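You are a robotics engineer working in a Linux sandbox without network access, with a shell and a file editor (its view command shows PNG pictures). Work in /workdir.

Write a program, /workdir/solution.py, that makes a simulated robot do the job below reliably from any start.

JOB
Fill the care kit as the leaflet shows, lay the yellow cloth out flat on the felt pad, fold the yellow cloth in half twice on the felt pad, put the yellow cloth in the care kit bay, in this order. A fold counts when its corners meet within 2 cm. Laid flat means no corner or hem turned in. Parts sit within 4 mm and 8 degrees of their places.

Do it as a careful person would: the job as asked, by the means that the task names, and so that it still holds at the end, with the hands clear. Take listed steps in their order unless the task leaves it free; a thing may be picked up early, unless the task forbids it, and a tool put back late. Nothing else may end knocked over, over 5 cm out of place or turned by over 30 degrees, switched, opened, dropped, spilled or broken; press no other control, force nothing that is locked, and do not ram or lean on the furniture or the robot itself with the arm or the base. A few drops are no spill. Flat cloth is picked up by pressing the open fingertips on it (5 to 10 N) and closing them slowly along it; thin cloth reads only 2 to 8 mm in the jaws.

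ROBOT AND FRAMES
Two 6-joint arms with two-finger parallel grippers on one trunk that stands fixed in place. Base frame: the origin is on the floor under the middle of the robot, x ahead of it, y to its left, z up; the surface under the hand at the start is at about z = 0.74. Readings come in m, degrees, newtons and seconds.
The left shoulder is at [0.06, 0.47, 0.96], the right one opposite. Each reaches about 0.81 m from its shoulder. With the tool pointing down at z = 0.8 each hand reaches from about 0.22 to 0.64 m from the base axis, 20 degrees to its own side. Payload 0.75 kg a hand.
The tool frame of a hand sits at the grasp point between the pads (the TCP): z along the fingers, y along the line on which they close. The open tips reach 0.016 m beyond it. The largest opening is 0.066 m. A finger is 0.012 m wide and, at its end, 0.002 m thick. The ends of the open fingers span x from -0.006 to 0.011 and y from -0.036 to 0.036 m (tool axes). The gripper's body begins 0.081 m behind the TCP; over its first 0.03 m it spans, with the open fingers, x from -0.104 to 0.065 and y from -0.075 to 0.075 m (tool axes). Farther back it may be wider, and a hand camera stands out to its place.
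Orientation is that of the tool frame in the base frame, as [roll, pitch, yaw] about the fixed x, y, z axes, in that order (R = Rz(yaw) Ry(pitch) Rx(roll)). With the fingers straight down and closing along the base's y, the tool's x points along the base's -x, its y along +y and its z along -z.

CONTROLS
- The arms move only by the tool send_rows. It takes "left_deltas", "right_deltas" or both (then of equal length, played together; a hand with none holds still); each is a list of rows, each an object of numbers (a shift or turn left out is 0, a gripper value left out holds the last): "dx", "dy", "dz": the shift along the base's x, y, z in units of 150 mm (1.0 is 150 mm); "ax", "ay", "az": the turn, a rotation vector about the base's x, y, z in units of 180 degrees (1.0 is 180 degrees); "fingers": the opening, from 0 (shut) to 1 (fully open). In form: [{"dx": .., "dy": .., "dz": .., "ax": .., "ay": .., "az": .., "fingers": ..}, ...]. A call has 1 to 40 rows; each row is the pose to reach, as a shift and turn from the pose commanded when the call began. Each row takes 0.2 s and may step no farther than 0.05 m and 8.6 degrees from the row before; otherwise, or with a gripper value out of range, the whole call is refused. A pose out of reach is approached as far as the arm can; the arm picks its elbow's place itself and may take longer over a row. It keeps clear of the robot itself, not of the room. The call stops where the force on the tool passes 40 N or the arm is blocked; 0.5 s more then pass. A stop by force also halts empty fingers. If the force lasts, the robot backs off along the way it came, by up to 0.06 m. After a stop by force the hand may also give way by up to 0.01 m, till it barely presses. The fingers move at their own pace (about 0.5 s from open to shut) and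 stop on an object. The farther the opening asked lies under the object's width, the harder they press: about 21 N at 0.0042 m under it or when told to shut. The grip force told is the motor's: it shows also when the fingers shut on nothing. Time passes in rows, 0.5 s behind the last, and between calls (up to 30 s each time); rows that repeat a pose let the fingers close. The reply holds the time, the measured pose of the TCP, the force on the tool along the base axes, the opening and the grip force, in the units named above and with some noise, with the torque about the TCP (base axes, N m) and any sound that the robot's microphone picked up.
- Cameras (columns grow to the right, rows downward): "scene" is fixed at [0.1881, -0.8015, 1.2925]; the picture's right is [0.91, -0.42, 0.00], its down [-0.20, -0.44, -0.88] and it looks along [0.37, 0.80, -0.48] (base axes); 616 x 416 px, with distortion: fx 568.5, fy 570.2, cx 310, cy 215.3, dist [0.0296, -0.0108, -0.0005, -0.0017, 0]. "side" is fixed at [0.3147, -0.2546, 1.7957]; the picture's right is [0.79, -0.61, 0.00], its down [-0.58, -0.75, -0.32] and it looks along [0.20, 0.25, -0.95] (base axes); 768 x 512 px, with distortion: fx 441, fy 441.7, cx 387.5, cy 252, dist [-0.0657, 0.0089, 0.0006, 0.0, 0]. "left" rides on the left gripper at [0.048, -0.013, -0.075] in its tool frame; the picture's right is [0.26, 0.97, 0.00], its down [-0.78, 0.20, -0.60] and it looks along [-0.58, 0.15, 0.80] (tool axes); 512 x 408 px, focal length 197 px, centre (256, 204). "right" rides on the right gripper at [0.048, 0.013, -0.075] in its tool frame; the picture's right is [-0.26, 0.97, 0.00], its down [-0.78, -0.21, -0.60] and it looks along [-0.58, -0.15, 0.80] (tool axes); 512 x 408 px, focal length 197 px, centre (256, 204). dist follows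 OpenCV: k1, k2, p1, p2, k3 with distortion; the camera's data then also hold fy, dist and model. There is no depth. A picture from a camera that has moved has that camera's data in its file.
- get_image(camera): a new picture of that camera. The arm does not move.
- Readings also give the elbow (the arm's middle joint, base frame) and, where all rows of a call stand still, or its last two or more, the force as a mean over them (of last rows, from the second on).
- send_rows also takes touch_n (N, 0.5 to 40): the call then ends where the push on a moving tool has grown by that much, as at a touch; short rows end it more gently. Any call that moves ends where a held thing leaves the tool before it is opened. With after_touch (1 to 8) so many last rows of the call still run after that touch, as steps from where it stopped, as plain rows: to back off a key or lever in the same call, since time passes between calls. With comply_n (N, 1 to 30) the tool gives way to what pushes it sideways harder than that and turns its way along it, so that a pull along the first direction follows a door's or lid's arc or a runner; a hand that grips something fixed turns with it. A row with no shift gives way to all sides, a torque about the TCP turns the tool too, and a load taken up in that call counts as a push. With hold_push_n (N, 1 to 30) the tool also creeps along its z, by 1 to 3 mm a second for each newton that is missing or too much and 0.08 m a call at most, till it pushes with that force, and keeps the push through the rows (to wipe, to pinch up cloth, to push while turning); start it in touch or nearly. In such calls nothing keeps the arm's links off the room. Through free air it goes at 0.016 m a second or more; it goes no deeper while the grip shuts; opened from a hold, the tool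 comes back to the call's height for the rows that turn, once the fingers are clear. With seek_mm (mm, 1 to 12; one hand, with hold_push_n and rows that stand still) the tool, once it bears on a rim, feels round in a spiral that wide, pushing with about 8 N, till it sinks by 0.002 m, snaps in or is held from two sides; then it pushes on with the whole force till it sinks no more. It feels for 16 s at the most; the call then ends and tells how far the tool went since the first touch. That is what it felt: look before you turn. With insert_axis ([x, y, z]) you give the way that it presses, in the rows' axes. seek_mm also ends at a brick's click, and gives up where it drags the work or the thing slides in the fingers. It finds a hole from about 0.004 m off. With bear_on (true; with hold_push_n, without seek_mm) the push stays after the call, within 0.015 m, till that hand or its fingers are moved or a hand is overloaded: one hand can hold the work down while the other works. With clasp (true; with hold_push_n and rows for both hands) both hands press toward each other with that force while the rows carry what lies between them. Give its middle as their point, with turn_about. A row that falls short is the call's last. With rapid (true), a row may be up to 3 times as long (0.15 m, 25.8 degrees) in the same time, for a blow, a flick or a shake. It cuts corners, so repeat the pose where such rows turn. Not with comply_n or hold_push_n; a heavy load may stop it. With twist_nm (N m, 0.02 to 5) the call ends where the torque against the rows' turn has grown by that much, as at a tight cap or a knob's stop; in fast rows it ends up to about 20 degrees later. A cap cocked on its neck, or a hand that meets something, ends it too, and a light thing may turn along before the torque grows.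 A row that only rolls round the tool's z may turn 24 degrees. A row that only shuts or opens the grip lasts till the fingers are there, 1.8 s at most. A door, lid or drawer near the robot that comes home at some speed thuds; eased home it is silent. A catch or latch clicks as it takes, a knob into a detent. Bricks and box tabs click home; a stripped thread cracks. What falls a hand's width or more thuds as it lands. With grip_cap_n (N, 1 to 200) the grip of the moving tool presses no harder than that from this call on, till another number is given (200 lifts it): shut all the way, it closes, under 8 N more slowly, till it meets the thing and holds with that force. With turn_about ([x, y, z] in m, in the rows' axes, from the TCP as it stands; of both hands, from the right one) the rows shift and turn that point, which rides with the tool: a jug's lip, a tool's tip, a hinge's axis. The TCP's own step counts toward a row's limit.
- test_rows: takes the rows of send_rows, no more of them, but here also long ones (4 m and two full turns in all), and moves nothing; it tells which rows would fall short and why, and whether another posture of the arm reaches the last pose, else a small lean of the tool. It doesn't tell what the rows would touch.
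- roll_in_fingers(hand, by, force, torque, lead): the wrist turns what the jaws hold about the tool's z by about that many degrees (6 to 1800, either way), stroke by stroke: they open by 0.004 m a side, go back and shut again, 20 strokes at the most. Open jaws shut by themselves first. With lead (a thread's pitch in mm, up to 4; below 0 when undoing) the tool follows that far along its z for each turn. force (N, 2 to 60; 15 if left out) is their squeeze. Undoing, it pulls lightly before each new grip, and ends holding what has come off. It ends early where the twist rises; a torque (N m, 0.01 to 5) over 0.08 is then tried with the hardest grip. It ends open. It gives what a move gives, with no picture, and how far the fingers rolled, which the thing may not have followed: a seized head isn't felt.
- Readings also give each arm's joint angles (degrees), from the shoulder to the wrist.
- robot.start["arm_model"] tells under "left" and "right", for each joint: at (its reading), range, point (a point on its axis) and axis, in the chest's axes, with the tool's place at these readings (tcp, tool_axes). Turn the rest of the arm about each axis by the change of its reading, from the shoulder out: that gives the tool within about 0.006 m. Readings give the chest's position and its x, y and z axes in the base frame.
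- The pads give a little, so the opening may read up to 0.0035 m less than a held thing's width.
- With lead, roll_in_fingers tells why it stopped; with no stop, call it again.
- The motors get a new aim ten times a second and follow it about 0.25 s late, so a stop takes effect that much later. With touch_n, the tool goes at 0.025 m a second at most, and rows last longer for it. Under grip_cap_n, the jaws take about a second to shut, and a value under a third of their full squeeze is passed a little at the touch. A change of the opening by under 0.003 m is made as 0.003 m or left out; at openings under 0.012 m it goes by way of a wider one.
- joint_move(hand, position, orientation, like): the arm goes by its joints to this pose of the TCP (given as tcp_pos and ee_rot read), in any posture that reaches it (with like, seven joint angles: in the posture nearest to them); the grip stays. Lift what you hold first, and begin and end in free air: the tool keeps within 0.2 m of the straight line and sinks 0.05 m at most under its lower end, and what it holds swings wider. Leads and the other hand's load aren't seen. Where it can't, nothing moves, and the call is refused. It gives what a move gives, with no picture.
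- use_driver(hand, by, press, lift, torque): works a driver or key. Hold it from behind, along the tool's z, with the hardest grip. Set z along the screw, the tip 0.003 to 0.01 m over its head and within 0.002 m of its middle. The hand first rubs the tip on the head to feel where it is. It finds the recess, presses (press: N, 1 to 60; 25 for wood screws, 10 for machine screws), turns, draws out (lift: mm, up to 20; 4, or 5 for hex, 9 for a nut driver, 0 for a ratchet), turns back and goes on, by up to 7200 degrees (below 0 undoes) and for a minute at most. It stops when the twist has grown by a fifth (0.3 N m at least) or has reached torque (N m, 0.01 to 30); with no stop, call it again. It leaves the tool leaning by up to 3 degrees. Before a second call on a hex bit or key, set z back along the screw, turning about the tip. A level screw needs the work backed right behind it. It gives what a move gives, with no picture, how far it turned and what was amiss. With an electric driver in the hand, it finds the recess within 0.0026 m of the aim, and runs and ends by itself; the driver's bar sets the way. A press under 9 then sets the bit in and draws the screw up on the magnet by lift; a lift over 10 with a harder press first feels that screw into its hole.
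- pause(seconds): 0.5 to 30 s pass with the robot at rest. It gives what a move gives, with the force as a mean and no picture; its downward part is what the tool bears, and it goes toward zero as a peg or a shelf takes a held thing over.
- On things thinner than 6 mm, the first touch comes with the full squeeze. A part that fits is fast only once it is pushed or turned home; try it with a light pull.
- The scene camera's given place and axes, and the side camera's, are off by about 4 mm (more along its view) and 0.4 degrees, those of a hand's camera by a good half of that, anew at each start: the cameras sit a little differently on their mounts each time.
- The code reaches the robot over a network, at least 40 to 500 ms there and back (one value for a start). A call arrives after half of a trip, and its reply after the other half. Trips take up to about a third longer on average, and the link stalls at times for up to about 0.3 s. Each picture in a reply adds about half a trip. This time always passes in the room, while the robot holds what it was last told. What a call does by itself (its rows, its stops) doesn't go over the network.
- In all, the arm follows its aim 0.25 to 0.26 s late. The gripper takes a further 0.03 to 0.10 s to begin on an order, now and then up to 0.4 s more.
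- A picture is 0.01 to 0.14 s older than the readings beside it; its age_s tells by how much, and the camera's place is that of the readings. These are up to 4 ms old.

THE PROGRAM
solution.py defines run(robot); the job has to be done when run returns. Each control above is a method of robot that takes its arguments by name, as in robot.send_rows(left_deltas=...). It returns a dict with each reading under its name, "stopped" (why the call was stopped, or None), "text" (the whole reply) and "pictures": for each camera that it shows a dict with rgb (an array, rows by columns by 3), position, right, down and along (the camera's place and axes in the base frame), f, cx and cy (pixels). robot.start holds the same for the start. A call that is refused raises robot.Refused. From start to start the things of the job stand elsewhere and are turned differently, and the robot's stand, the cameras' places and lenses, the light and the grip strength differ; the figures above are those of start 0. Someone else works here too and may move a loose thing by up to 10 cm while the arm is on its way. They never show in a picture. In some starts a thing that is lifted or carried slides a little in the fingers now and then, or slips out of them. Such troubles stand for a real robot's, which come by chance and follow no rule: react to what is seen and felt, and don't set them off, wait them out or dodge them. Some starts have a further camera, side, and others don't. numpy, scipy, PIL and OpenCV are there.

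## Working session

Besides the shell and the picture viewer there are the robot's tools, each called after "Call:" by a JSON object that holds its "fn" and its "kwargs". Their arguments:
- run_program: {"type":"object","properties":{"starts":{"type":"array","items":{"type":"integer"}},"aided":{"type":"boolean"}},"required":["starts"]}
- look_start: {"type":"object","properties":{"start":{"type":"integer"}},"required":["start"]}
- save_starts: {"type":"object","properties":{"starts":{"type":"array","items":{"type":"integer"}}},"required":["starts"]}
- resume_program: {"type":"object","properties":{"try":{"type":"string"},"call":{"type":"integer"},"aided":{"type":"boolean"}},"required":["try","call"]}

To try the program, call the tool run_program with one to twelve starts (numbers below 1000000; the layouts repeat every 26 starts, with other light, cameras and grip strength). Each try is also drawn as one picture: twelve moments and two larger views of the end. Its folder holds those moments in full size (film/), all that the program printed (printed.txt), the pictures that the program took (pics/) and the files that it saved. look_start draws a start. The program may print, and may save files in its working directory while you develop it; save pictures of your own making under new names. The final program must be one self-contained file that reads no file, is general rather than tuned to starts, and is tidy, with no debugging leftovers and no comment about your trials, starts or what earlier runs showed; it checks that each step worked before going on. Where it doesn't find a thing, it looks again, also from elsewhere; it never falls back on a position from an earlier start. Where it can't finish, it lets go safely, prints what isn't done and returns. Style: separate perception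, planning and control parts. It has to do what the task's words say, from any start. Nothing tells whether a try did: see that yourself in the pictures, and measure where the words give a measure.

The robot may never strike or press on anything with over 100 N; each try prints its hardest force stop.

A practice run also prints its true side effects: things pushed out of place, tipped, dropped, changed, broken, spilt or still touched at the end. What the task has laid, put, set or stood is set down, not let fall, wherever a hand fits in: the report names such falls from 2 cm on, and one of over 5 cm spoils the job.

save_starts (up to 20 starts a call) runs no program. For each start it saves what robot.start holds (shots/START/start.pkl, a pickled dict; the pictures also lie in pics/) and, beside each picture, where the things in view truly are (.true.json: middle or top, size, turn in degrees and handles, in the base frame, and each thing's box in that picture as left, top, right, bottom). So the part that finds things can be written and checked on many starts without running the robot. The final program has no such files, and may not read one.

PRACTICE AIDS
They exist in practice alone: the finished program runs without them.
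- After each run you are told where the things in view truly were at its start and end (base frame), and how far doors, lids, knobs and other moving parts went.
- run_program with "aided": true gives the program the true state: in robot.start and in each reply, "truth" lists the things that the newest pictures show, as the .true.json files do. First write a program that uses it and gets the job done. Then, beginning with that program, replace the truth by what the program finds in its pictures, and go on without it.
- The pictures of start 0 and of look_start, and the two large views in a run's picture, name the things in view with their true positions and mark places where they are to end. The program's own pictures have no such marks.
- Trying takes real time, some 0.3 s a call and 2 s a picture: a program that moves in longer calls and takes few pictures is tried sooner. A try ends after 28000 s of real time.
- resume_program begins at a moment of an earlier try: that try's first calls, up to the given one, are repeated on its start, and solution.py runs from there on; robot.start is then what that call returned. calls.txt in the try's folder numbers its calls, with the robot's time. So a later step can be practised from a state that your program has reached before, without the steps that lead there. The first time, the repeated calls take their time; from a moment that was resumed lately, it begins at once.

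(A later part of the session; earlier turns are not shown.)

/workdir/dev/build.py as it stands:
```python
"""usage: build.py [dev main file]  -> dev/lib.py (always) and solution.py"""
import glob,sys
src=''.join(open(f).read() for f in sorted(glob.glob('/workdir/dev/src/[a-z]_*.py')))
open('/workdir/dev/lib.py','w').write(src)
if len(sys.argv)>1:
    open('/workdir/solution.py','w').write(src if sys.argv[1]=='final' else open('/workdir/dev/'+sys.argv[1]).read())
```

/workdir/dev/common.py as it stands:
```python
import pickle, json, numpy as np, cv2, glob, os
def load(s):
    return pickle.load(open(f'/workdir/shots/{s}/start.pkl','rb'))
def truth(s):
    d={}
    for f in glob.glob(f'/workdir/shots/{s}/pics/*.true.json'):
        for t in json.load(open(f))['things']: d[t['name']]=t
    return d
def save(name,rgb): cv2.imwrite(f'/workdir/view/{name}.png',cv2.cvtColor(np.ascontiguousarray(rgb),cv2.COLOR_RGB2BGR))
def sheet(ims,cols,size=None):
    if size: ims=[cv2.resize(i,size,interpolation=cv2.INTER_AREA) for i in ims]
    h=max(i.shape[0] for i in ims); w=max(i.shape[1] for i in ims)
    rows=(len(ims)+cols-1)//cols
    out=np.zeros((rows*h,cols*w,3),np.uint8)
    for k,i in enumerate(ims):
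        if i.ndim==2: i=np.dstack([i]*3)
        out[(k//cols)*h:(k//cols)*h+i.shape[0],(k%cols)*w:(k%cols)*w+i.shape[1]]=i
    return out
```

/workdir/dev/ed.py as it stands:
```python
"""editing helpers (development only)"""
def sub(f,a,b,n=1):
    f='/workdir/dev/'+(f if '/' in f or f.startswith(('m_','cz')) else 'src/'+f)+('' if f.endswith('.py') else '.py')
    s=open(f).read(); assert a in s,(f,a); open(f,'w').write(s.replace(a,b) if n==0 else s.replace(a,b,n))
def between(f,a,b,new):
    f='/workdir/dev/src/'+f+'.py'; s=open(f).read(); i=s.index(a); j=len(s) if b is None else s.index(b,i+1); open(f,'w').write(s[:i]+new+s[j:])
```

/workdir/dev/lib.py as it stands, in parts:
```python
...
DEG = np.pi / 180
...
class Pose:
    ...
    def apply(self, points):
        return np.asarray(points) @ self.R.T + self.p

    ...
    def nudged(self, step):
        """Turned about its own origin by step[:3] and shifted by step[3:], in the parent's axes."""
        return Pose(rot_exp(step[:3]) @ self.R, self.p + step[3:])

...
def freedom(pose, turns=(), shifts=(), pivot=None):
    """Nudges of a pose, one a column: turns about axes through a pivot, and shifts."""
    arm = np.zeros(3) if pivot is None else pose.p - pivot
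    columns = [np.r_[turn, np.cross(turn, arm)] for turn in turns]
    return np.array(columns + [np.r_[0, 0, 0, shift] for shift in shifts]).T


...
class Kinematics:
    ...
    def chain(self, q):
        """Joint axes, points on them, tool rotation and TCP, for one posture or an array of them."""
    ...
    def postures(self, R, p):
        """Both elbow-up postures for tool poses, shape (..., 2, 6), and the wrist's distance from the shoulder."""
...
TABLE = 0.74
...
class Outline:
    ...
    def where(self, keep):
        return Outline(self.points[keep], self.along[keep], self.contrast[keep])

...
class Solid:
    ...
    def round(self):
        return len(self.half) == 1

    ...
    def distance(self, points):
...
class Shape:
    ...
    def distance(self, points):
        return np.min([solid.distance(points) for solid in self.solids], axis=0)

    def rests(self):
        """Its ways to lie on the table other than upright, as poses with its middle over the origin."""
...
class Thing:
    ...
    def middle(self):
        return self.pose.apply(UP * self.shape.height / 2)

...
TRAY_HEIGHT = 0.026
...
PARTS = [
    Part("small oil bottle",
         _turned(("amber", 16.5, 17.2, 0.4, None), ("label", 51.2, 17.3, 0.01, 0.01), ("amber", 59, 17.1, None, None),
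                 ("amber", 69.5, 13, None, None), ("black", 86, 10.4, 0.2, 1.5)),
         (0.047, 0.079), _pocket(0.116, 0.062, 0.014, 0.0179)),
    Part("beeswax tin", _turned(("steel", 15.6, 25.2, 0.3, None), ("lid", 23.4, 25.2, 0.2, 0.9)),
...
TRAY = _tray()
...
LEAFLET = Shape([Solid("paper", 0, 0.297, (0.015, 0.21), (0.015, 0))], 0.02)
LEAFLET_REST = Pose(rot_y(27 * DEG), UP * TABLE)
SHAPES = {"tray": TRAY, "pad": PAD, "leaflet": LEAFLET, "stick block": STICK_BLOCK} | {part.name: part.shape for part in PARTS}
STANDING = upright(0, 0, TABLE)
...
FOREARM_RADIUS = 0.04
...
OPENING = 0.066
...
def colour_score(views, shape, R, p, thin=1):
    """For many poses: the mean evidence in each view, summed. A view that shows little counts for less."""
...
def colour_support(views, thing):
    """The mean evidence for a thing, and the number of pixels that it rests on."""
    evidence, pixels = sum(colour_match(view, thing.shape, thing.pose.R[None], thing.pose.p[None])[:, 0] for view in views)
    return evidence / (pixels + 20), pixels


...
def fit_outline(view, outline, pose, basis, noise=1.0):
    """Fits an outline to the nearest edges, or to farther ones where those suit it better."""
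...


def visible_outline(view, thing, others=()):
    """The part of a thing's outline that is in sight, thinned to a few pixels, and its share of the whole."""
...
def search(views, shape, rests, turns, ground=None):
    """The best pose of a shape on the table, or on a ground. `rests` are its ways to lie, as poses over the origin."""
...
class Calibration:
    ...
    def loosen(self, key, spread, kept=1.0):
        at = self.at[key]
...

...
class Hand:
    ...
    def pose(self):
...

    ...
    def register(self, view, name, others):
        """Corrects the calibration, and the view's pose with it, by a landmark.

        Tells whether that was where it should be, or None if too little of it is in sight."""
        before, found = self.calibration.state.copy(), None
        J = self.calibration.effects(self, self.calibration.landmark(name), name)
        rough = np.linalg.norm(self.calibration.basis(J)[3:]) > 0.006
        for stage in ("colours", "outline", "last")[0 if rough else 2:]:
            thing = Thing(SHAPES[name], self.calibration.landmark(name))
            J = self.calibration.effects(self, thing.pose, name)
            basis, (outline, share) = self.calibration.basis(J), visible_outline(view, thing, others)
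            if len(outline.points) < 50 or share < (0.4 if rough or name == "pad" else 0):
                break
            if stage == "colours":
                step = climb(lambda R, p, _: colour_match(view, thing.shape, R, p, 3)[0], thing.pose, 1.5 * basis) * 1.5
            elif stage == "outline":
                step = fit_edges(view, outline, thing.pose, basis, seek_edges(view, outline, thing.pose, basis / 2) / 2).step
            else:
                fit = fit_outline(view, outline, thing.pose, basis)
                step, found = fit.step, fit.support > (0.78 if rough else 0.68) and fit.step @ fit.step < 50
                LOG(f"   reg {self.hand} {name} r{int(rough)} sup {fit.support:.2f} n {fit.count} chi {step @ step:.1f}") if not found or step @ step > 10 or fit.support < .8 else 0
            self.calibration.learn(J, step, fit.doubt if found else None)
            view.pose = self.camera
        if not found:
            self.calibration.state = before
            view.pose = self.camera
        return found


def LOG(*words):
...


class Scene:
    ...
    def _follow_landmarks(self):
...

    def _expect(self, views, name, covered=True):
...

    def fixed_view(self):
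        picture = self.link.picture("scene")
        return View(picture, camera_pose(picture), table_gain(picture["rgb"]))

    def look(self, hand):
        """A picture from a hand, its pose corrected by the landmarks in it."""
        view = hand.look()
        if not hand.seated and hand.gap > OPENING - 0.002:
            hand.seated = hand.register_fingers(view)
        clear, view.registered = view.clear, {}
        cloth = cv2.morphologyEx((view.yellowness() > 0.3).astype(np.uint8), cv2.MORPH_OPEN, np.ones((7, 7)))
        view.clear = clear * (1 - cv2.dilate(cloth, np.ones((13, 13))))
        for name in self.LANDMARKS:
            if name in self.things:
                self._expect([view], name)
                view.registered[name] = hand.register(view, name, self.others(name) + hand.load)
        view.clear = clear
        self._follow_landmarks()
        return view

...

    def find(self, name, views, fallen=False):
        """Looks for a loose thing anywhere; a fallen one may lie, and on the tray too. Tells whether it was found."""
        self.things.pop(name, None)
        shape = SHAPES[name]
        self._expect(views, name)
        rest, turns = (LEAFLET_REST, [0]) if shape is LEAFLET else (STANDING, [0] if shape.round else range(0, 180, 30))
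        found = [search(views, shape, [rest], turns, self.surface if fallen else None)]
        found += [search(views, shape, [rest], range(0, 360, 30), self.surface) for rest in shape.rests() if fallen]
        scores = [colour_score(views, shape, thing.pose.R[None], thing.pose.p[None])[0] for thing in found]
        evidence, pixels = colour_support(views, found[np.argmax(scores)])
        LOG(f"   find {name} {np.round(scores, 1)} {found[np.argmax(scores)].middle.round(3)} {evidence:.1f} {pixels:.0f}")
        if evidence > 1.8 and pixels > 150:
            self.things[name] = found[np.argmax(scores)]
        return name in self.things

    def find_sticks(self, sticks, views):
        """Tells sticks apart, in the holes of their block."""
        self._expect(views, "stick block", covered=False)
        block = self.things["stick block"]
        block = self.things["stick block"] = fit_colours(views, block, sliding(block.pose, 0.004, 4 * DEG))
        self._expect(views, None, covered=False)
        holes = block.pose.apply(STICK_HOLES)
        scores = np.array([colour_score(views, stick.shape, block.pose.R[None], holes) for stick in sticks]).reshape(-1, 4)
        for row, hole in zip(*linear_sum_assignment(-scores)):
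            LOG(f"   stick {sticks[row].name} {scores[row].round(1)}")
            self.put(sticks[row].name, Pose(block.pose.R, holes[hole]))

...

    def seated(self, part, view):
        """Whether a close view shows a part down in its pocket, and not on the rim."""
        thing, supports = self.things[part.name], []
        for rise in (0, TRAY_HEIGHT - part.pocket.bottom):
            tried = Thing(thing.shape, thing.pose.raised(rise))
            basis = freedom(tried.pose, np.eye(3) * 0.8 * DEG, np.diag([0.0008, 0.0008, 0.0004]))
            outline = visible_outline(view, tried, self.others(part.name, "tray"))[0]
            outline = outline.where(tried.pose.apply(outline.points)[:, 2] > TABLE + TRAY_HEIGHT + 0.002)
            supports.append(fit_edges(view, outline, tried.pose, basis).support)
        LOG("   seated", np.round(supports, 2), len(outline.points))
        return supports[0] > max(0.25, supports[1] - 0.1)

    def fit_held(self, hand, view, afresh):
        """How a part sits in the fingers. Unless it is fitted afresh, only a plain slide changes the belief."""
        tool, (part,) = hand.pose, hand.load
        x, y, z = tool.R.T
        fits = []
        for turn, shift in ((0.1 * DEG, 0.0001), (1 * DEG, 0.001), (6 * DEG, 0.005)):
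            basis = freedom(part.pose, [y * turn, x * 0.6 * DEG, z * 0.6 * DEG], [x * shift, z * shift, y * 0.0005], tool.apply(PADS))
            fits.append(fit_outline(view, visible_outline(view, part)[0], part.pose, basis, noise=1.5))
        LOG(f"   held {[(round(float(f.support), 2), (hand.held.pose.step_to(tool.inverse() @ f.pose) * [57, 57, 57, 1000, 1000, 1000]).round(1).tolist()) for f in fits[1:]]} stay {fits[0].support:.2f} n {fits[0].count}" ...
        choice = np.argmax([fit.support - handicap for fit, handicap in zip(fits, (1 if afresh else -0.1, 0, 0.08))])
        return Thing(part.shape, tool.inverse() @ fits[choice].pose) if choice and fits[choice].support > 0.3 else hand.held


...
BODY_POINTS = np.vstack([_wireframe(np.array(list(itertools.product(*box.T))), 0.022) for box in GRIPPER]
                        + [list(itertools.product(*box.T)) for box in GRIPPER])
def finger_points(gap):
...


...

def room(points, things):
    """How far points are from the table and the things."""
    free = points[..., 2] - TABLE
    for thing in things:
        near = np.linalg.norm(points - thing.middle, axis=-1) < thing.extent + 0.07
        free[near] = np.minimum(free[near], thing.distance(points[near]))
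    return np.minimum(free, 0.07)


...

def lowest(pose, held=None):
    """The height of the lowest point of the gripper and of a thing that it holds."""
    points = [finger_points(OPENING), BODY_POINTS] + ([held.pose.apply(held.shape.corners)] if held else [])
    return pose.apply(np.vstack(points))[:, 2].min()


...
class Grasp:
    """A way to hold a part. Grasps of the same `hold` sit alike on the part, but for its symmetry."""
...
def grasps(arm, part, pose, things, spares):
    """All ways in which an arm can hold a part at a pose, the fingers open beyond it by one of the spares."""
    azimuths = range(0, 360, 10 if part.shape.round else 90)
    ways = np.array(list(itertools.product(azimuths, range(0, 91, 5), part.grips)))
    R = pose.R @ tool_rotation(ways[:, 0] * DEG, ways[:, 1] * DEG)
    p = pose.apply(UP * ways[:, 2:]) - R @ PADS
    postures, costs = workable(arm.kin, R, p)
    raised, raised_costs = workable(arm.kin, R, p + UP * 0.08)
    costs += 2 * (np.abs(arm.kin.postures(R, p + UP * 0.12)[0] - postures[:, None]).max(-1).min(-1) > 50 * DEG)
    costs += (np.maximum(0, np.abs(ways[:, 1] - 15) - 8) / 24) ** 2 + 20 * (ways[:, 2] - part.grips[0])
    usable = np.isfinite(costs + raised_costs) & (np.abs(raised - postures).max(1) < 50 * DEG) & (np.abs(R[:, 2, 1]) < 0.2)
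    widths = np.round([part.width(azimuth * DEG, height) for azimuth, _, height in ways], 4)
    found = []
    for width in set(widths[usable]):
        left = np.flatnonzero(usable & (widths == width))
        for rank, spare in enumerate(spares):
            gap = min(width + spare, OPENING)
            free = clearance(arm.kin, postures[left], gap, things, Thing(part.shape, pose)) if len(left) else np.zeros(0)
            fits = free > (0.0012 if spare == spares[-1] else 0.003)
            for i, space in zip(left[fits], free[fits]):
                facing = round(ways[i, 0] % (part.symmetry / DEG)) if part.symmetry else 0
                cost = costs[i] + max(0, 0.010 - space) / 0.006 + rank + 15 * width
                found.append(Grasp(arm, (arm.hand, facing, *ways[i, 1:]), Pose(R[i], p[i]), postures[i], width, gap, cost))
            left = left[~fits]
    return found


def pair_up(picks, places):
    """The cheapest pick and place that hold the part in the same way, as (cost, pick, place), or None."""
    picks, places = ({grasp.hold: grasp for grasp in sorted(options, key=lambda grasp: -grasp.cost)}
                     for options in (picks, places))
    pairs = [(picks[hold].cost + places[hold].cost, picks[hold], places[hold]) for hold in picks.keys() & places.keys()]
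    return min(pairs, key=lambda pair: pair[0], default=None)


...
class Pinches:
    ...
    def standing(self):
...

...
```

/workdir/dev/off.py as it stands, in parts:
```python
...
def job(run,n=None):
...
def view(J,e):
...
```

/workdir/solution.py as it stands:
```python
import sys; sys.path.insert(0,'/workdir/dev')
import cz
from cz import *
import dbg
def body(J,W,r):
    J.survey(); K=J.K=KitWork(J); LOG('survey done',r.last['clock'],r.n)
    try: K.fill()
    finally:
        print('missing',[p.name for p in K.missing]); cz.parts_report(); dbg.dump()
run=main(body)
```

```bash
cd /workdir/runs; sed -n 1,14p 111_start34/log.txt | cut -c1-140; grep -n -E "dauber" 111_start34/log.txt | sed -n 1,12p | cut -c1-140; echo; grep -E "dauber|refine" 112_start44/log.txt | sed -n 1,16p | cut -c1-150; echo; grep -B3 -A22 "STOPPED" 111_start48/log.txt | cut -c1-150
```

```text
   reg left pad r1 sup 0.62 n 73 chi 0.0
   reg left pad r1 sup 0.59 n 71 chi 0.1
   find leaflet [6.3] [0.817 0.196 0.872] 4.3 21025
survey done 40.5 27
[27] t=40 small oil bottle
   find stick block [6.4] [ 0.408 -0.243  0.749] 3.6 10566
   reg right pad r0 sup 0.47 n 26 chi 1.1
   stick cream filler stick [ 0.   5.3 -0.  -1.4]
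   stick orange filler stick [ 0.1 -0.9  3.9 -2.5]
   stick red filler stick [ 3.5 -0.9 -0.5 -2.5]
   stick black filler stick [-0.3  0.9 -0.5  1.3]
   find small oil bottle [7.5] [ 0.672 -0.227  0.783] 3.1 3103
   find beeswax tin [10.] [ 0.67  -0.328  0.752] 3.9 3898
   find round wax dauber [7.5] [ 0.565 -0.324  0.776] 3.5 2734
14:   find round wax dauber [7.5] [ 0.565 -0.324  0.776] 3.5 2734
33:   weak round wax dauber -2.6 3431
34:MISHAP the round wax dauber is no longer where it was
43:   find round wax dauber [7.6] [ 0.565 -0.323  0.776] 3.6 2737
48:   weak round wax dauber -3.0 3353
49:MISHAP the round wax dauber is no longer where it was
58:   find round wax dauber [7.7] [ 0.565 -0.323  0.776] 3.6 2762
63:   weak round wax dauber -2.9 1844
64:MISHAP the round wax dauber is no longer where it was
73:   find round wax dauber [7.8] [ 0.565 -0.323  0.776] 3.6 2769
78:   weak round wax dauber -3.0 3528
79:MISHAP the round wax dauber is no longer where it was

   find round wax dauber [7.3] [ 0.547 -0.267  0.776] 3.3 2754
   refine [(0.69, [-1.0, -2.4, 0.0]), (0.68, [-1.0, -2.4, 0.0])] n 78 col 3.6 6203
   find round wax dauber [6.4] [ 0.547 -0.266  0.776] 3.9 1847
   refine [(0.53, [-0.3, -0.1, 0.2]), (0.55, [-0.3, -0.0, 0.1])] n 65 col 3.9 4844
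   find round wax dauber [6.4] [ 0.559 -0.278  0.776] 3.9 2184
[281] t=384 round wax dauber
pick round wax dauber right 0 20.0 0.062 0.8 None
   weak round wax dauber -2.8 821
MISHAP the round wax dauber is no longer where it was
[284] t=388 round wax dauber
   find round wax dauber [8.] [ 0.549 -0.263  0.776] 3.7 2380
[297] t=406 round wax dauber
pick round wax dauber right 0 20.0 0.062 0.8 None
   weak round wax dauber -2.7 745
MISHAP the round wax dauber is no longer where it was
[300] t=414 round wax dauber

pick small oil bottle right 0 45.0 0.047 2.3 None
   refine [(0.82, [-0.0, 0.9, 0.0]), (0.8, [0.0, 0.9, 0.0])] n 102 col 3.4 6389
  gripped 32.3 of 34.6
  STOPPED stopped in row 5 (right hand): the held thing left the tool; the comma
MISHAP stopped in row 5 (right hand): the held thing left the tool; the commanded pose is now the measured one
  lost at [ 0.691 -0.3    0.906]
[61] t=94 small oil bottle
   find stick block [3.5] [ 0.435 -0.333  0.749] 3.9 5847
   reg right pad r0 sup 0.72 n 63 chi 0.4
   stick cream filler stick [ 0.6  6.5  0.4 -0.7]
   stick orange filler stick [ 0.6 -0.6  4.8 -2.2]
   stick red filler stick [ 4.2 -0.6 -0.1 -2.2]
   stick black filler stick [ 0.1  0.3 -0.1  1.5]
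   find beeswax tin [10.] [ 0.613 -0.394  0.752] 4.1 4429
   find round wax dauber [7.] [ 0.523 -0.264  0.776] 4.1 2261
   find cork rubbing block [11.4] [ 0.598 -0.313  0.756] 4.5 4499
   find small oil bottle [7.3 4.2] [ 0.701 -0.295  0.783] 2.9 3366
[74] t=108 small oil bottle
pick small oil bottle right 0 45.0 0.047 2.0 None
   refine [(0.84, [0.2, -0.7, 0.3]), (0.79, [0.2, -0.7, 0.3])] n 103 col 3.5 6635
  gripped 32.3 of 34.6
   held [(0.9, [0.1, 0.5, -0.1, -0.3, -0.3, -1.3]), (0.88, [0.1, 0.6, -0.1, -0.3, -0.3, -1.4])] stay 0.47 n 61
[85] t=136 small oil bottle
   held [(0.83, [0.0, 0.2, -0.0, 0.3, -0.0, -0.1]), (0.82, [-0.0, 0.3, 0.0, 0.3, -0.0, -0.1])] stay 0.85 n 107
   held [(0.88, [0.0, 0.2, 0.0, 0.3, -0.0, -0.1]), (0.9, [-0.0, 0.2, 0.0, 0.3, -0.0, -0.1])] stay 0.88 n 112
  true ([-2, -1, 15], 0, 0)
```

```bash
cd /workdir/runs; grep -E "^pick|true|touch|floor|reg " 112_start44/log.txt | sed -n 1,32p | cut -c1-100; for d in 111* 112*; do echo "${d#*start}" $(grep -h true $d/log.txt | sed -E 's/.*\(\[([-0-9]+), ([-0-9]+), .*/\1,\2/'); done; grep -A14 "pick round" 111_start48/log.txt | cut -c1-170;  grep -A18 "pick cork" 111_start48/log.txt | cut -c1-170
```

```text
   reg left pad r1 sup 0.64 n 78 chi 0.0
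   reg left pad r1 sup 0.65 n 77 chi 0.4
   reg right pad r0 sup 0.58 n 37 chi 2.1
   reg right tray r0 sup 0.80 n 156 chi 0.9
pick small oil bottle right 0 40.0 0.047 1.3 None
   reg right tray r0 sup 0.80 n 44 chi 28.3
   reg right tray r0 sup 0.02 n 1 chi 0.0
   reg right tray r0 sup 0.65 n 91 chi 55.8
  true ([-4, 2, 16], 1, 0)
  touch 0 [ 0.  -0.1] [1.3 1.9] -0.4
  touch 1 [-1.3 -0.6] [1.1 1.7] -0.4
  touch 2 [-0.5 -1.9] [1.6 0.5] -0.2
  touch 3 [2.  0.6] [2.4 1.5] -0.3
   reg right tray r0 sup 0.65 n 87 chi 53.7
  touch 4 [-1.5 -0.4] [-0.9  0.9] -0.1
  touch 5 [ 1.4 -1.6] [3.  0.1] -0.1
  touch 6 [-1.5  1.2] [-0.3  2.2] -0.4
  touch 7 [-1.1 -3.1] [-1.  -1.6] -0.9
  touch 8 [1.4 0.5] [3.4 2.2] 0.2
  touch 9 [-2.4 -0.2] [-1.7  1. ] -0.4
   reg right tray r0 sup 0.60 n 87 chi 49.6
  touch 10 [ 0.9 -2.4] [ 1.4 -2. ] -0.1
  touch 11 [-0.1  1.3] [1.7 3.4] -0.3
  touch 12 [-1.5 -2.4] [-1.7 -1.1] -0.7
  touch 13 [ 3.  -0.5] [ 4.2 -0.7] 0.0
  touch 14 [-2.2  1.6] [-2.   1.9] -0.3
  touch 15 [-0.7 -4.4] [ 0.3 -3.2] -0.4
   reg right tray r0 sup 0.75 n 99 chi 3.0
  true ([-1, -1, 16], 1, 0)
  touch 0 [-0.6 -0.5] [-0.7 -0.2] 5.9
  floor [0.6 1.1 0.9]
   reg right tray r0 sup 0.52 n 26 chi 0.4
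28 -1,-1 -2,0 -3,0 -2,0 0,-1 -1,0 -1,0 -1,-1
29 -2,1 -2,2 -1,-1 0,0 0,1 0,0 0,1 1,0
32 -1,-1 -1,-1 -2,-1 -1,0 -1,0 0,-1 -1,-1 -2,0
34 -3,-2 0,0 1,-1 0,3
35 0,0 -1,0 -2,-1 -1,-1 -1,0 0,1 0,0 -1,1
36 0,-2 -1,-1 -2,-1 -1,0 0,0 0,-2 -1,-1 -2,-1
39 -1,0 -3,0 -1,-2 -2,1 -1,-1 -1,-1 -1,-2 -3,0
47 -1,0 -2,-1 -3,-3 -3,0 1,0 0,-2 -2,-2 0,0
48 -2,-1 -2,0 -2,0 -1,-1 0,0 0,0 -1,0 0,0
49 0,-3 -2,-1 -2,-3 -3,0 1,-1 0,-1 -1,0 -1,0
41 -2,1 -2,0 -1,-2 0,-1 0,-1 -1,-1 -1,0 -1,-1
44 -4,2 -1,-1 -5,3 -2,-1 -2,-2 0,0 0,1
pick round wax dauber right 0 25.0 0.04 0.6 None
   refine [(0.81, [0.3, -1.1, -0.2]), (0.78, [0.2, -1.1, -0.2])] n 64 col 4.3 3001
  gripped 22.7 of 24.4
   held [(0.91, [0.1, 0.0, -0.1, -1.0, -0.2, 0.1]), (0.8, [0.1, 0.5, -0.1, -1.1, -0.2, 0.4])] stay 0.62 n 54
[135] t=205 round wax dauber
   held [(0.86, [0.1, -0.0, -0.0, -0.0, -0.0, 0.3]), (0.81, [0.1, 0.0, -0.1, -0.1, -0.0, 0.3])] stay 0.88 n 73
   held [(0.9, [0.0, -0.1, -0.0, 0.0, 0.0, 0.2]), (0.89, [0.0, -0.0, -0.0, 0.0, 0.0, 0.2])] stay 0.80 n 66
  true ([-2, 0, 17], 0, 0)
  touch 0 [-0.6 -0.2] [-0.1 -0.1] 5.0
  floor [0.3 0.3 0.1]
   seated [0.76 0.43] 76
[147] t=220 cork rubbing block
pick cork rubbing block right 0 20.0 0.028 0.7 None
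   refine [(0.78, [-1.3, -0.3, 0.0]), (0.79, [-1.2, -0.3, -0.0])] n 63 col 4.6 3436
  gripped 26.8 of 28.0
pick cork rubbing block right 0 20.0 0.028 0.7 None
   refine [(0.78, [-1.3, -0.3, 0.0]), (0.79, [-1.2, -0.3, -0.0])] n 63 col 4.6 3436
  gripped 26.8 of 28.0
   held [(0.9, [0.0, 1.3, -0.3, -1.4, 0.0, 0.1]), (0.92, [0.1, 1.6, -0.3, -1.4, 0.0, 0.5])] stay 0.52 n 43
[158] t=236 cork rubbing block
   held [(0.84, [-0.0, -1.2, -0.0, -0.2, -0.1, 0.9]), (0.87, [-0.0, -1.8, -0.1, -0.6, -0.1, 1.4])] stay 0.81 n 69
   held [(0.85, [-0.1, -1.2, 0.1, -0.1, -0.0, 0.9]), (0.8, [-0.1, -1.8, 0.1, -0.7, -0.0, 1.8])] stay 0.85 n 71
  true ([-1, -1, 19], 2, 1)
  touch 0 [-0.9  0.2] [0.5 0.7] 0.5
  touch 1 [-1.  -0.3] [-1.1 -0.2] 5.5
  floor [0.8 0.2 3.6]
   weak cork rubbing block -0.1 3657
   seated [0.7  0.41] 73
[175] t=260 cream filler stick
pick cream filler stick right 0 55.0 0.049 2.4 None
   refine [(0.78, [-2.3, -0.1, 0.1]), (0.73, [-1.6, -0.2, -0.1])] n 45 col 3.2 2379
  gripped 13.0 of 14.0
   held [(0.86, [-0.0, -0.7, -0.0, -1.3, 0.1, 0.8]), (0.94, [0.0, -1.5, -0.1, -1.6, 0.0, 1.6])] stay 0.74 n 48
[186] t=276 cream filler stick
```

```bash
cd /workdir/dev; cat > e.py <<'E'
from ed import *
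between('c_perception','    def find(self, name, views, fallen=False):','    def find_sticks(','''    def find(self, name, views, fallen=False):
        """Looks for a loose thing anywhere; a fallen one may lie, and on the tray too. Tells how well it shows, if at all."""
        self.things.pop(name, None)
        shape = SHAPES[name]
        self._expect(views, name)
        rest, turns = (LEAFLET_REST, [0]) if shape is LEAFLET else (STANDING, [0] if shape.round else range(0, 180, 30))
        found = [search(views, shape, [rest], turns, self.surface if fallen else None)]
        found += [search(views, shape, [rest], range(0, 360, 30), self.surface) for rest in shape.rests() if fallen]
        scores = [colour_score(views, shape, thing.pose.R[None], thing.pose.p[None])[0] for thing in found]
        evidence, pixels = colour_support(views, found[np.argmax(scores)])
        LOG(f"   find {name} {np.round(scores, 1)} {found[np.argmax(scores)].middle.round(3)} {evidence:.1f} {pixels:.0f}")
        if evidence < 1.8 or pixels < 150:
            return 0
        self.things[name] = found[np.argmax(scores)]
        return evidence

    def find_apart(self, names, views):
        """Looks for things that stand, the plainest first, so that none is taken for another."""
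        shown = {}
        for name in names:
            shown[name] = self.find(name, views)
            self.things.pop(name, None)
        for name in sorted(names, key=lambda name: -shown[name]):
            self.find(name, views)

''')
E
PYTHONPATH=. python e.py; python build.py; cat > t43.py <<'E'
from off import *
from common import save,sheet
lib.LOG=lambda *a: print(*a)
ims=[]
for run in ('111_start34','112_start44'):
    J,L=job(run); S=J.scene; i=[k for k,e in enumerate(L) if e['tag']=='small oil bottle'][0]
    V=[view(J,e) for e in L[i+1:i+4]]
    for p in PARTS: S.things.pop(p.name,None)
    S.riders.clear(); S.find_apart([p.name for p in PARTS[:4]],V)
    for v in V:
        im=np.clip(v.rgb,0,255); im[v.known==0]*=.5; ims.append(im.astype(np.uint8)[:300])
save('a',sheet(ims,3))
E
export PYTHONPATH=.:$PYTHONPATH; python t43.py
```

```text
   find small oil bottle [7.5] [ 0.673 -0.225  0.783] 3.0 3115
   find beeswax tin [9.8] [ 0.671 -0.326  0.752] 3.9 3887
   find round wax dauber [7.4] [ 0.566 -0.322  0.776] 3.4 2800
   find cork rubbing block [10.4] [ 0.579 -0.313  0.756] 4.1 4501
   find cork rubbing block [10.4] [ 0.579 -0.313  0.756] 4.1 4500
   find beeswax tin [9.8] [ 0.671 -0.326  0.752] 3.9 3888
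   find round wax dauber [6.1] [ 0.488 -0.204  0.776] 3.6 1974
   find small oil bottle [7.5] [ 0.673 -0.225  0.783] 3.0 3115
   find small oil bottle [7.1] [ 0.697 -0.159  0.783] 3.1 1797
   find beeswax tin [7.4] [ 0.712 -0.308  0.752] 3.7 3133
   find round wax dauber [7.3] [ 0.549 -0.267  0.776] 3.3 2758
   find cork rubbing block [9.7] [ 0.56  -0.267  0.756] 3.9 4282
   find cork rubbing block [9.7] [ 0.56  -0.266  0.756] 3.9 4281
   find beeswax tin [7.4] [ 0.712 -0.308  0.752] 3.7 3133
   find round wax dauber [5.4] [ 0.689 -0.086  0.776] 3.6 703
   find small oil bottle [7.1] [ 0.697 -0.159  0.783] 3.1 1797
```

View /workdir/view/a.png

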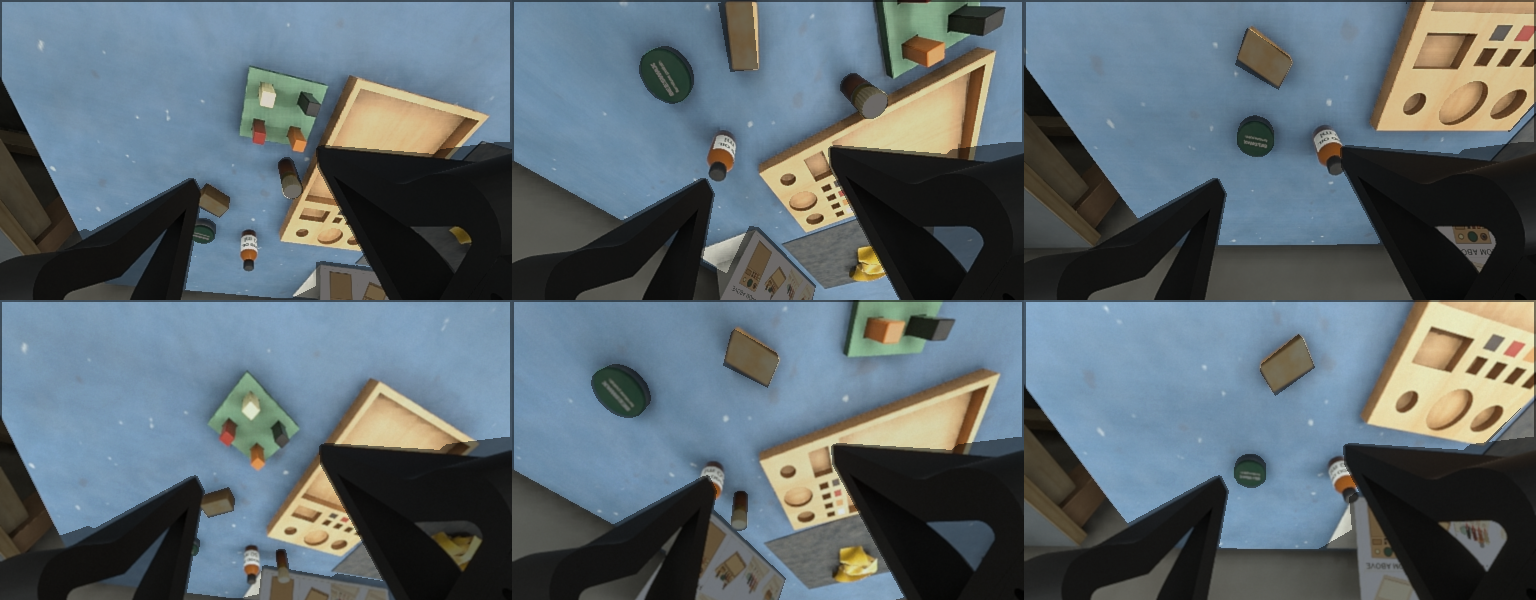

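```bash
cd /workdir/dev; cat > e.py <<'E'
from ed import *
between('d_planning','def room(points, things):','def lowest(','''def room(points, things, floor=TABLE):
    """How far points are from the things and from a floor."""
    free = points[..., 2] - floor
    for thing in things:
        near = np.linalg.norm(points - thing.middle, axis=-1) < thing.extent + 0.07
        free[near] = np.minimum(free[near], thing.distance(points[near]))
    return np.minimum(free, 0.07)


def clearance(kin, postures, gap, things, target=None, floor=TABLE):
    """For each posture, how far the arm keeps from the things. The fingers may be close to the target."""
    _, joints, R, tcp = kin.chain(postures)
    around = [*things, target] if target else things
    fingers = room(finger_points(gap) @ R.swapaxes(-1, -2) + tcp[:, None], things, floor).min(1)
    body = room(BODY_POINTS @ R.swapaxes(-1, -2) + tcp[:, None], around, floor).min(1)
    forearm = room(np.linspace(joints[:, 2], joints[:, 3], 8, axis=1), around, floor).min(1) - FOREARM_RADIUS
    return np.min([fingers, body - 0.004, forearm], axis=0)


''')
between('d_planning','    found = []\n    for width in','def pair_up(','''    found, upright_things = [], [thing for thing in things if thing.shape.height > 0.02 and thing.shape is not TRAY]
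    for width in set(widths[usable]):
        left = np.flatnonzero(usable & (widths == width))
        for rank, spare in enumerate(spares):
            if not len(left):
                break
            gap = min(width + spare, OPENING)
            free = clearance(arm.kin, postures[left], gap, things, Thing(part.shape, pose))
            apart = clearance(arm.kin, postures[left], gap, upright_things, floor=0)
            fits = (free > 0.0012) & (apart > (0.0015 if spare == spares[-1] else 0.007))
            crowding = np.maximum(0, 0.008 - free) / 0.006 + (np.maximum(0, 0.009 - apart) / 0.0045) ** 2
            for i, extra in zip(left[fits], crowding[fits]):
                facing = round(ways[i, 0] % (part.symmetry / DEG)) if part.symmetry else 0
                cost = costs[i] + extra + rank / 2 + 15 * width
                found.append(Grasp(arm, (arm.hand, facing, *ways[i, 1:]), Pose(R[i], p[i]), postures[i], width, gap, cost))
            left = left[~fits]
    return found


''')
sub('c_perception','''                step, found = fit.step, fit.support > (0.78 if rough else 0.68) and fit.step @ fit.step < 50
''','''                step, found = fit.step, fit.support > (0.78 if rough else 0.68) and fit.step @ fit.step < 50
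                if len(outline.points) < 90 and (not found or step @ step > 12):
                    found = None
''')
sub('c_perception','''                view.registered[name] = hand.register(view, name, self.others(name) + hand.load)
''','''                view.registered[name] = self._register(hand, view, name)
''')
sub('c_perception','''    def fixed_view(self):''','''    def _register(self, hand, view, name):
        """Where a landmark isn't quite where it should be, it is tried whether it has been nudged."""
        found = hand.register(view, name, self.others(name) + hand.load)
        if found is False and name == "tray":
            doubt = self.calibration.doubt.copy()
            self.calibration.loosen(name, [DEG, 0.004, 0.004])
            found = bool(hand.register(view, name, self.others(name) + hand.load))
            LOG("   nudged?", found)
            self.calibration.doubt = self.calibration.doubt if found else doubt
        return found

    def fixed_view(self):''')
between('c_perception','    def seated(self, part, view):','    def fit_held(','''    def standing(self, name, view):
        """How much of the outline of a part in the tray is seen where it belongs, and its best fit if it may be askew."""
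        thing, others = self.things[name], self.others(name, "tray")
        outline = visible_outline(view, thing, others)[0]
        outline = outline.where(thing.pose.apply(outline.points)[:, 2] > TABLE + TRAY_HEIGHT + 0.002)
        snug = freedom(thing.pose, np.eye(3) * 1.2 * DEG, np.diag([0.0008, 0.0008, 0.0004]))
        askew = freedom(thing.pose, np.diag([7, 7, 2]) * DEG, np.diag([0.001, 0.001, 0.002]))
        return fit_outline(view, outline, thing.pose, snug), fit_outline(view, outline, thing.pose, askew)

''')
E
PYTHONPATH=. python e.py; python build.py; cat > t44.py <<'E'
from off import *
from common import save,sheet
lib.LOG=lambda *a: None
ims=[]
for run in sorted(glob.glob('/workdir/runs/11[12]_*')):
    run=run.split('/')[-1]; J,L=job(run); S=J.scene; E=[e for e in L if e['tag']=='inspect']
    if not E: continue
    e=E[1]; v=view(J,e); J.calibration.loosen('tray',[DEG,.003,.003]); S._expect([v],'tray'); ok=J.right.register(v,'tray',S.others('tray'))
    for p in PARTS: S.riders.setdefault(p.name,p.seat)
    S._follow_landmarks(); msg=f'{run[-2:]} {ok} '
    for p in PARTS:
        a,b=S.standing(p.name,v); t=S.things[p.name].pose
        msg+=f'| {a.support:.2f} {b.support:.2f} {np.arccos(b.pose.R[2,2])/DEG:.0f}d {1000*(b.pose.p-t.p)[2]:.0f} '
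    print(msg); ims.append(cv2.resize(np.clip(v.rgb,0,255).astype(np.uint8)[20:200,150:370],None,fx=1.7,fy=1.7))
save('a',sheet(ims,4))
E
export PYTHONPATH=.:$PYTHONPATH; python t44.py;  (python t40b.py 0 2 3 6 9 12 > /tmp/a.txt 2>&1 &) ; python t40b.py 13 14 16 21 22 23 > /tmp/b.txt 2>&1; sleep 6; cat /tmp/a.txt /tmp/b.txt
```

```text
28 True | 0.60 0.60 3d -2 | 0.80 0.76 2d 1 | 0.79 0.85 1d 0 | 0.83 0.89 2d -2 | 0.87 0.96 0d -0 | 0.85 0.85 1d 0 | 0.92 0.89 0d -0 | 0.76 0.79 1d -0 
29 True | 0.74 0.79 3d -1 | 0.92 0.95 0d -0 | 0.70 0.80 0d 0 | 0.92 0.92 1d -2 | 0.93 0.93 1d -0 | 0.87 0.87 1d -0 | 0.71 0.64 1d -0 | 0.80 0.70 1d -1 
32 True | 0.62 0.71 2d -2 | 0.89 0.87 1d 1 | 0.74 0.77 1d 1 | 0.84 0.93 1d -2 | 0.86 0.76 1d 0 | 0.79 0.74 1d -0 | 0.87 0.89 1d -0 | 0.81 0.65 2d 0 
35 True | 0.86 0.78 3d -1 | 0.91 0.91 1d 0 | 0.69 0.69 1d -0 | 0.91 0.88 1d -1 | 1.00 1.00 1d 0 | 0.87 0.90 0d -0 | 0.85 0.85 0d 0 | 0.93 0.93 0d -0 
36 True | 0.80 0.72 2d -1 | 0.86 0.80 1d 1 | 0.91 0.91 1d 1 | 0.87 0.96 2d -1 | 0.88 0.81 1d -0 | 0.88 0.97 1d 0 | 0.89 0.94 1d 0 | 0.89 0.84 0d -0 
39 True | 0.75 0.67 2d -1 | 0.82 0.64 7d 2 | 0.83 0.86 1d 1 | 0.92 0.89 1d -1 | 0.75 0.75 0d 0 | 0.97 0.94 1d 0 | 0.84 0.84 0d 0 | 0.76 0.82 2d 0 
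47 True | 0.62 0.60 3d -2 | 0.83 0.88 2d 0 | 0.87 0.92 0d 1 | 0.83 0.85 0d -3 | 0.96 0.96 1d -0 | 0.88 0.70 1d -0 | 0.89 0.82 1d -0 | 0.88 0.82 0d 1 
48 True | 0.79 0.75 2d -2 | 0.84 0.88 0d 1 | 0.30 0.43 6d 1 | 0.97 0.98 1d -1 | 0.87 0.87 1d -0 | 0.88 0.91 0d -0 | 0.89 0.91 0d 0 | 0.76 0.79 0d 0 
49 True | 0.68 0.61 2d -1 | 0.95 0.88 1d 0 | 0.83 0.88 1d 1 | 0.91 0.94 1d -2 | 0.88 0.91 2d 0 | 0.82 0.80 0d 0 | 0.82 0.82 1d -0 | 0.88 0.85 0d -0 
41 True | 0.61 0.76 2d -1 | 0.84 0.88 1d 1 | 0.89 0.92 1d 1 | 0.90 0.92 1d -2 | 0.89 0.89 0d 0 | 0.75 0.81 1d -0 | 0.88 0.94 0d -0 | 0.77 0.74 28d -0 
 0 [0. 0.] 0.5s | r45:4+2 | r25:1+2 | r20:0+0 | r5:1+2 | r40:2+2 | r30:1+1 | r30:1+1 | r20:1+0  2.8
 2 [0. 0.] 0.3s | r55:5+3 | r45:3+3 | r25:0+0 | r15:1+2 | r50:1+3 | r40:2+5 | r30:1+4 | r25:1+4  2.4
 3 [-0.07   0.039] 1.1s | r50:3+2 l25:1+1 | r30:1+1 l45:2+4 | l45:2+2 | r5:1+0 l50:2+4 | l40:2+1 | l40:1+3 | r5:0+0 l25:0+4 | l35:1+3  14.3
 6 [0. 0.] 0.4s | r40:2+1 | r30:1+2 | r25:0+0 | r15:1+2 | r40:2+1 | r30:1+4 | r25:1+4 | r20:1+4  2.9
13 [-0.022 -0.012] 0.5s | r60:6+5 | r30:1+3 | r25:0+0 | r15:1+2 | r50:1+2 | r35:2+4 | r30:1+4 | r25:1+4  2.9
14 [0. 0.] 0.3s | r50:3+3 | r35:1+3 | r25:0+1 | r20:1+2 | r10:0+0 l35:1+1 | r55:2+7 | r40:2+5 | r30:1+4  3.5
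16 [0. 0.] 0.4s | r50:4+4 | r40:2+3 | r30:1+1 | r20:1+2 | r20:1+0 l50:2+3 | r45:2+6 | r40:2+4 | r30:1+4  3.3
21 [-0.041 -0.028] 1.1s | r45:2+2 | r35:1+2 | r25:0+1 | r20:1+2 | r50:3+3 | r40:2+5 | r30:1+4 | r25:1+4  3.2
22 [-0.033 -0.016] 0.8s | r45:2+2 | r35:2+2 | r25:1+0 | r15:1+2 | r55:2+4 | r40:2+5 | r35:2+4 | r25:1+4  3.7
23 [0. 0.] 0.3s | r55:5+4 | r40:2+2 | r30:1+1 | r20:2+2 | r40:2+2 | r35:2+4 | r30:1+4 | r25:1+4  2.5
```

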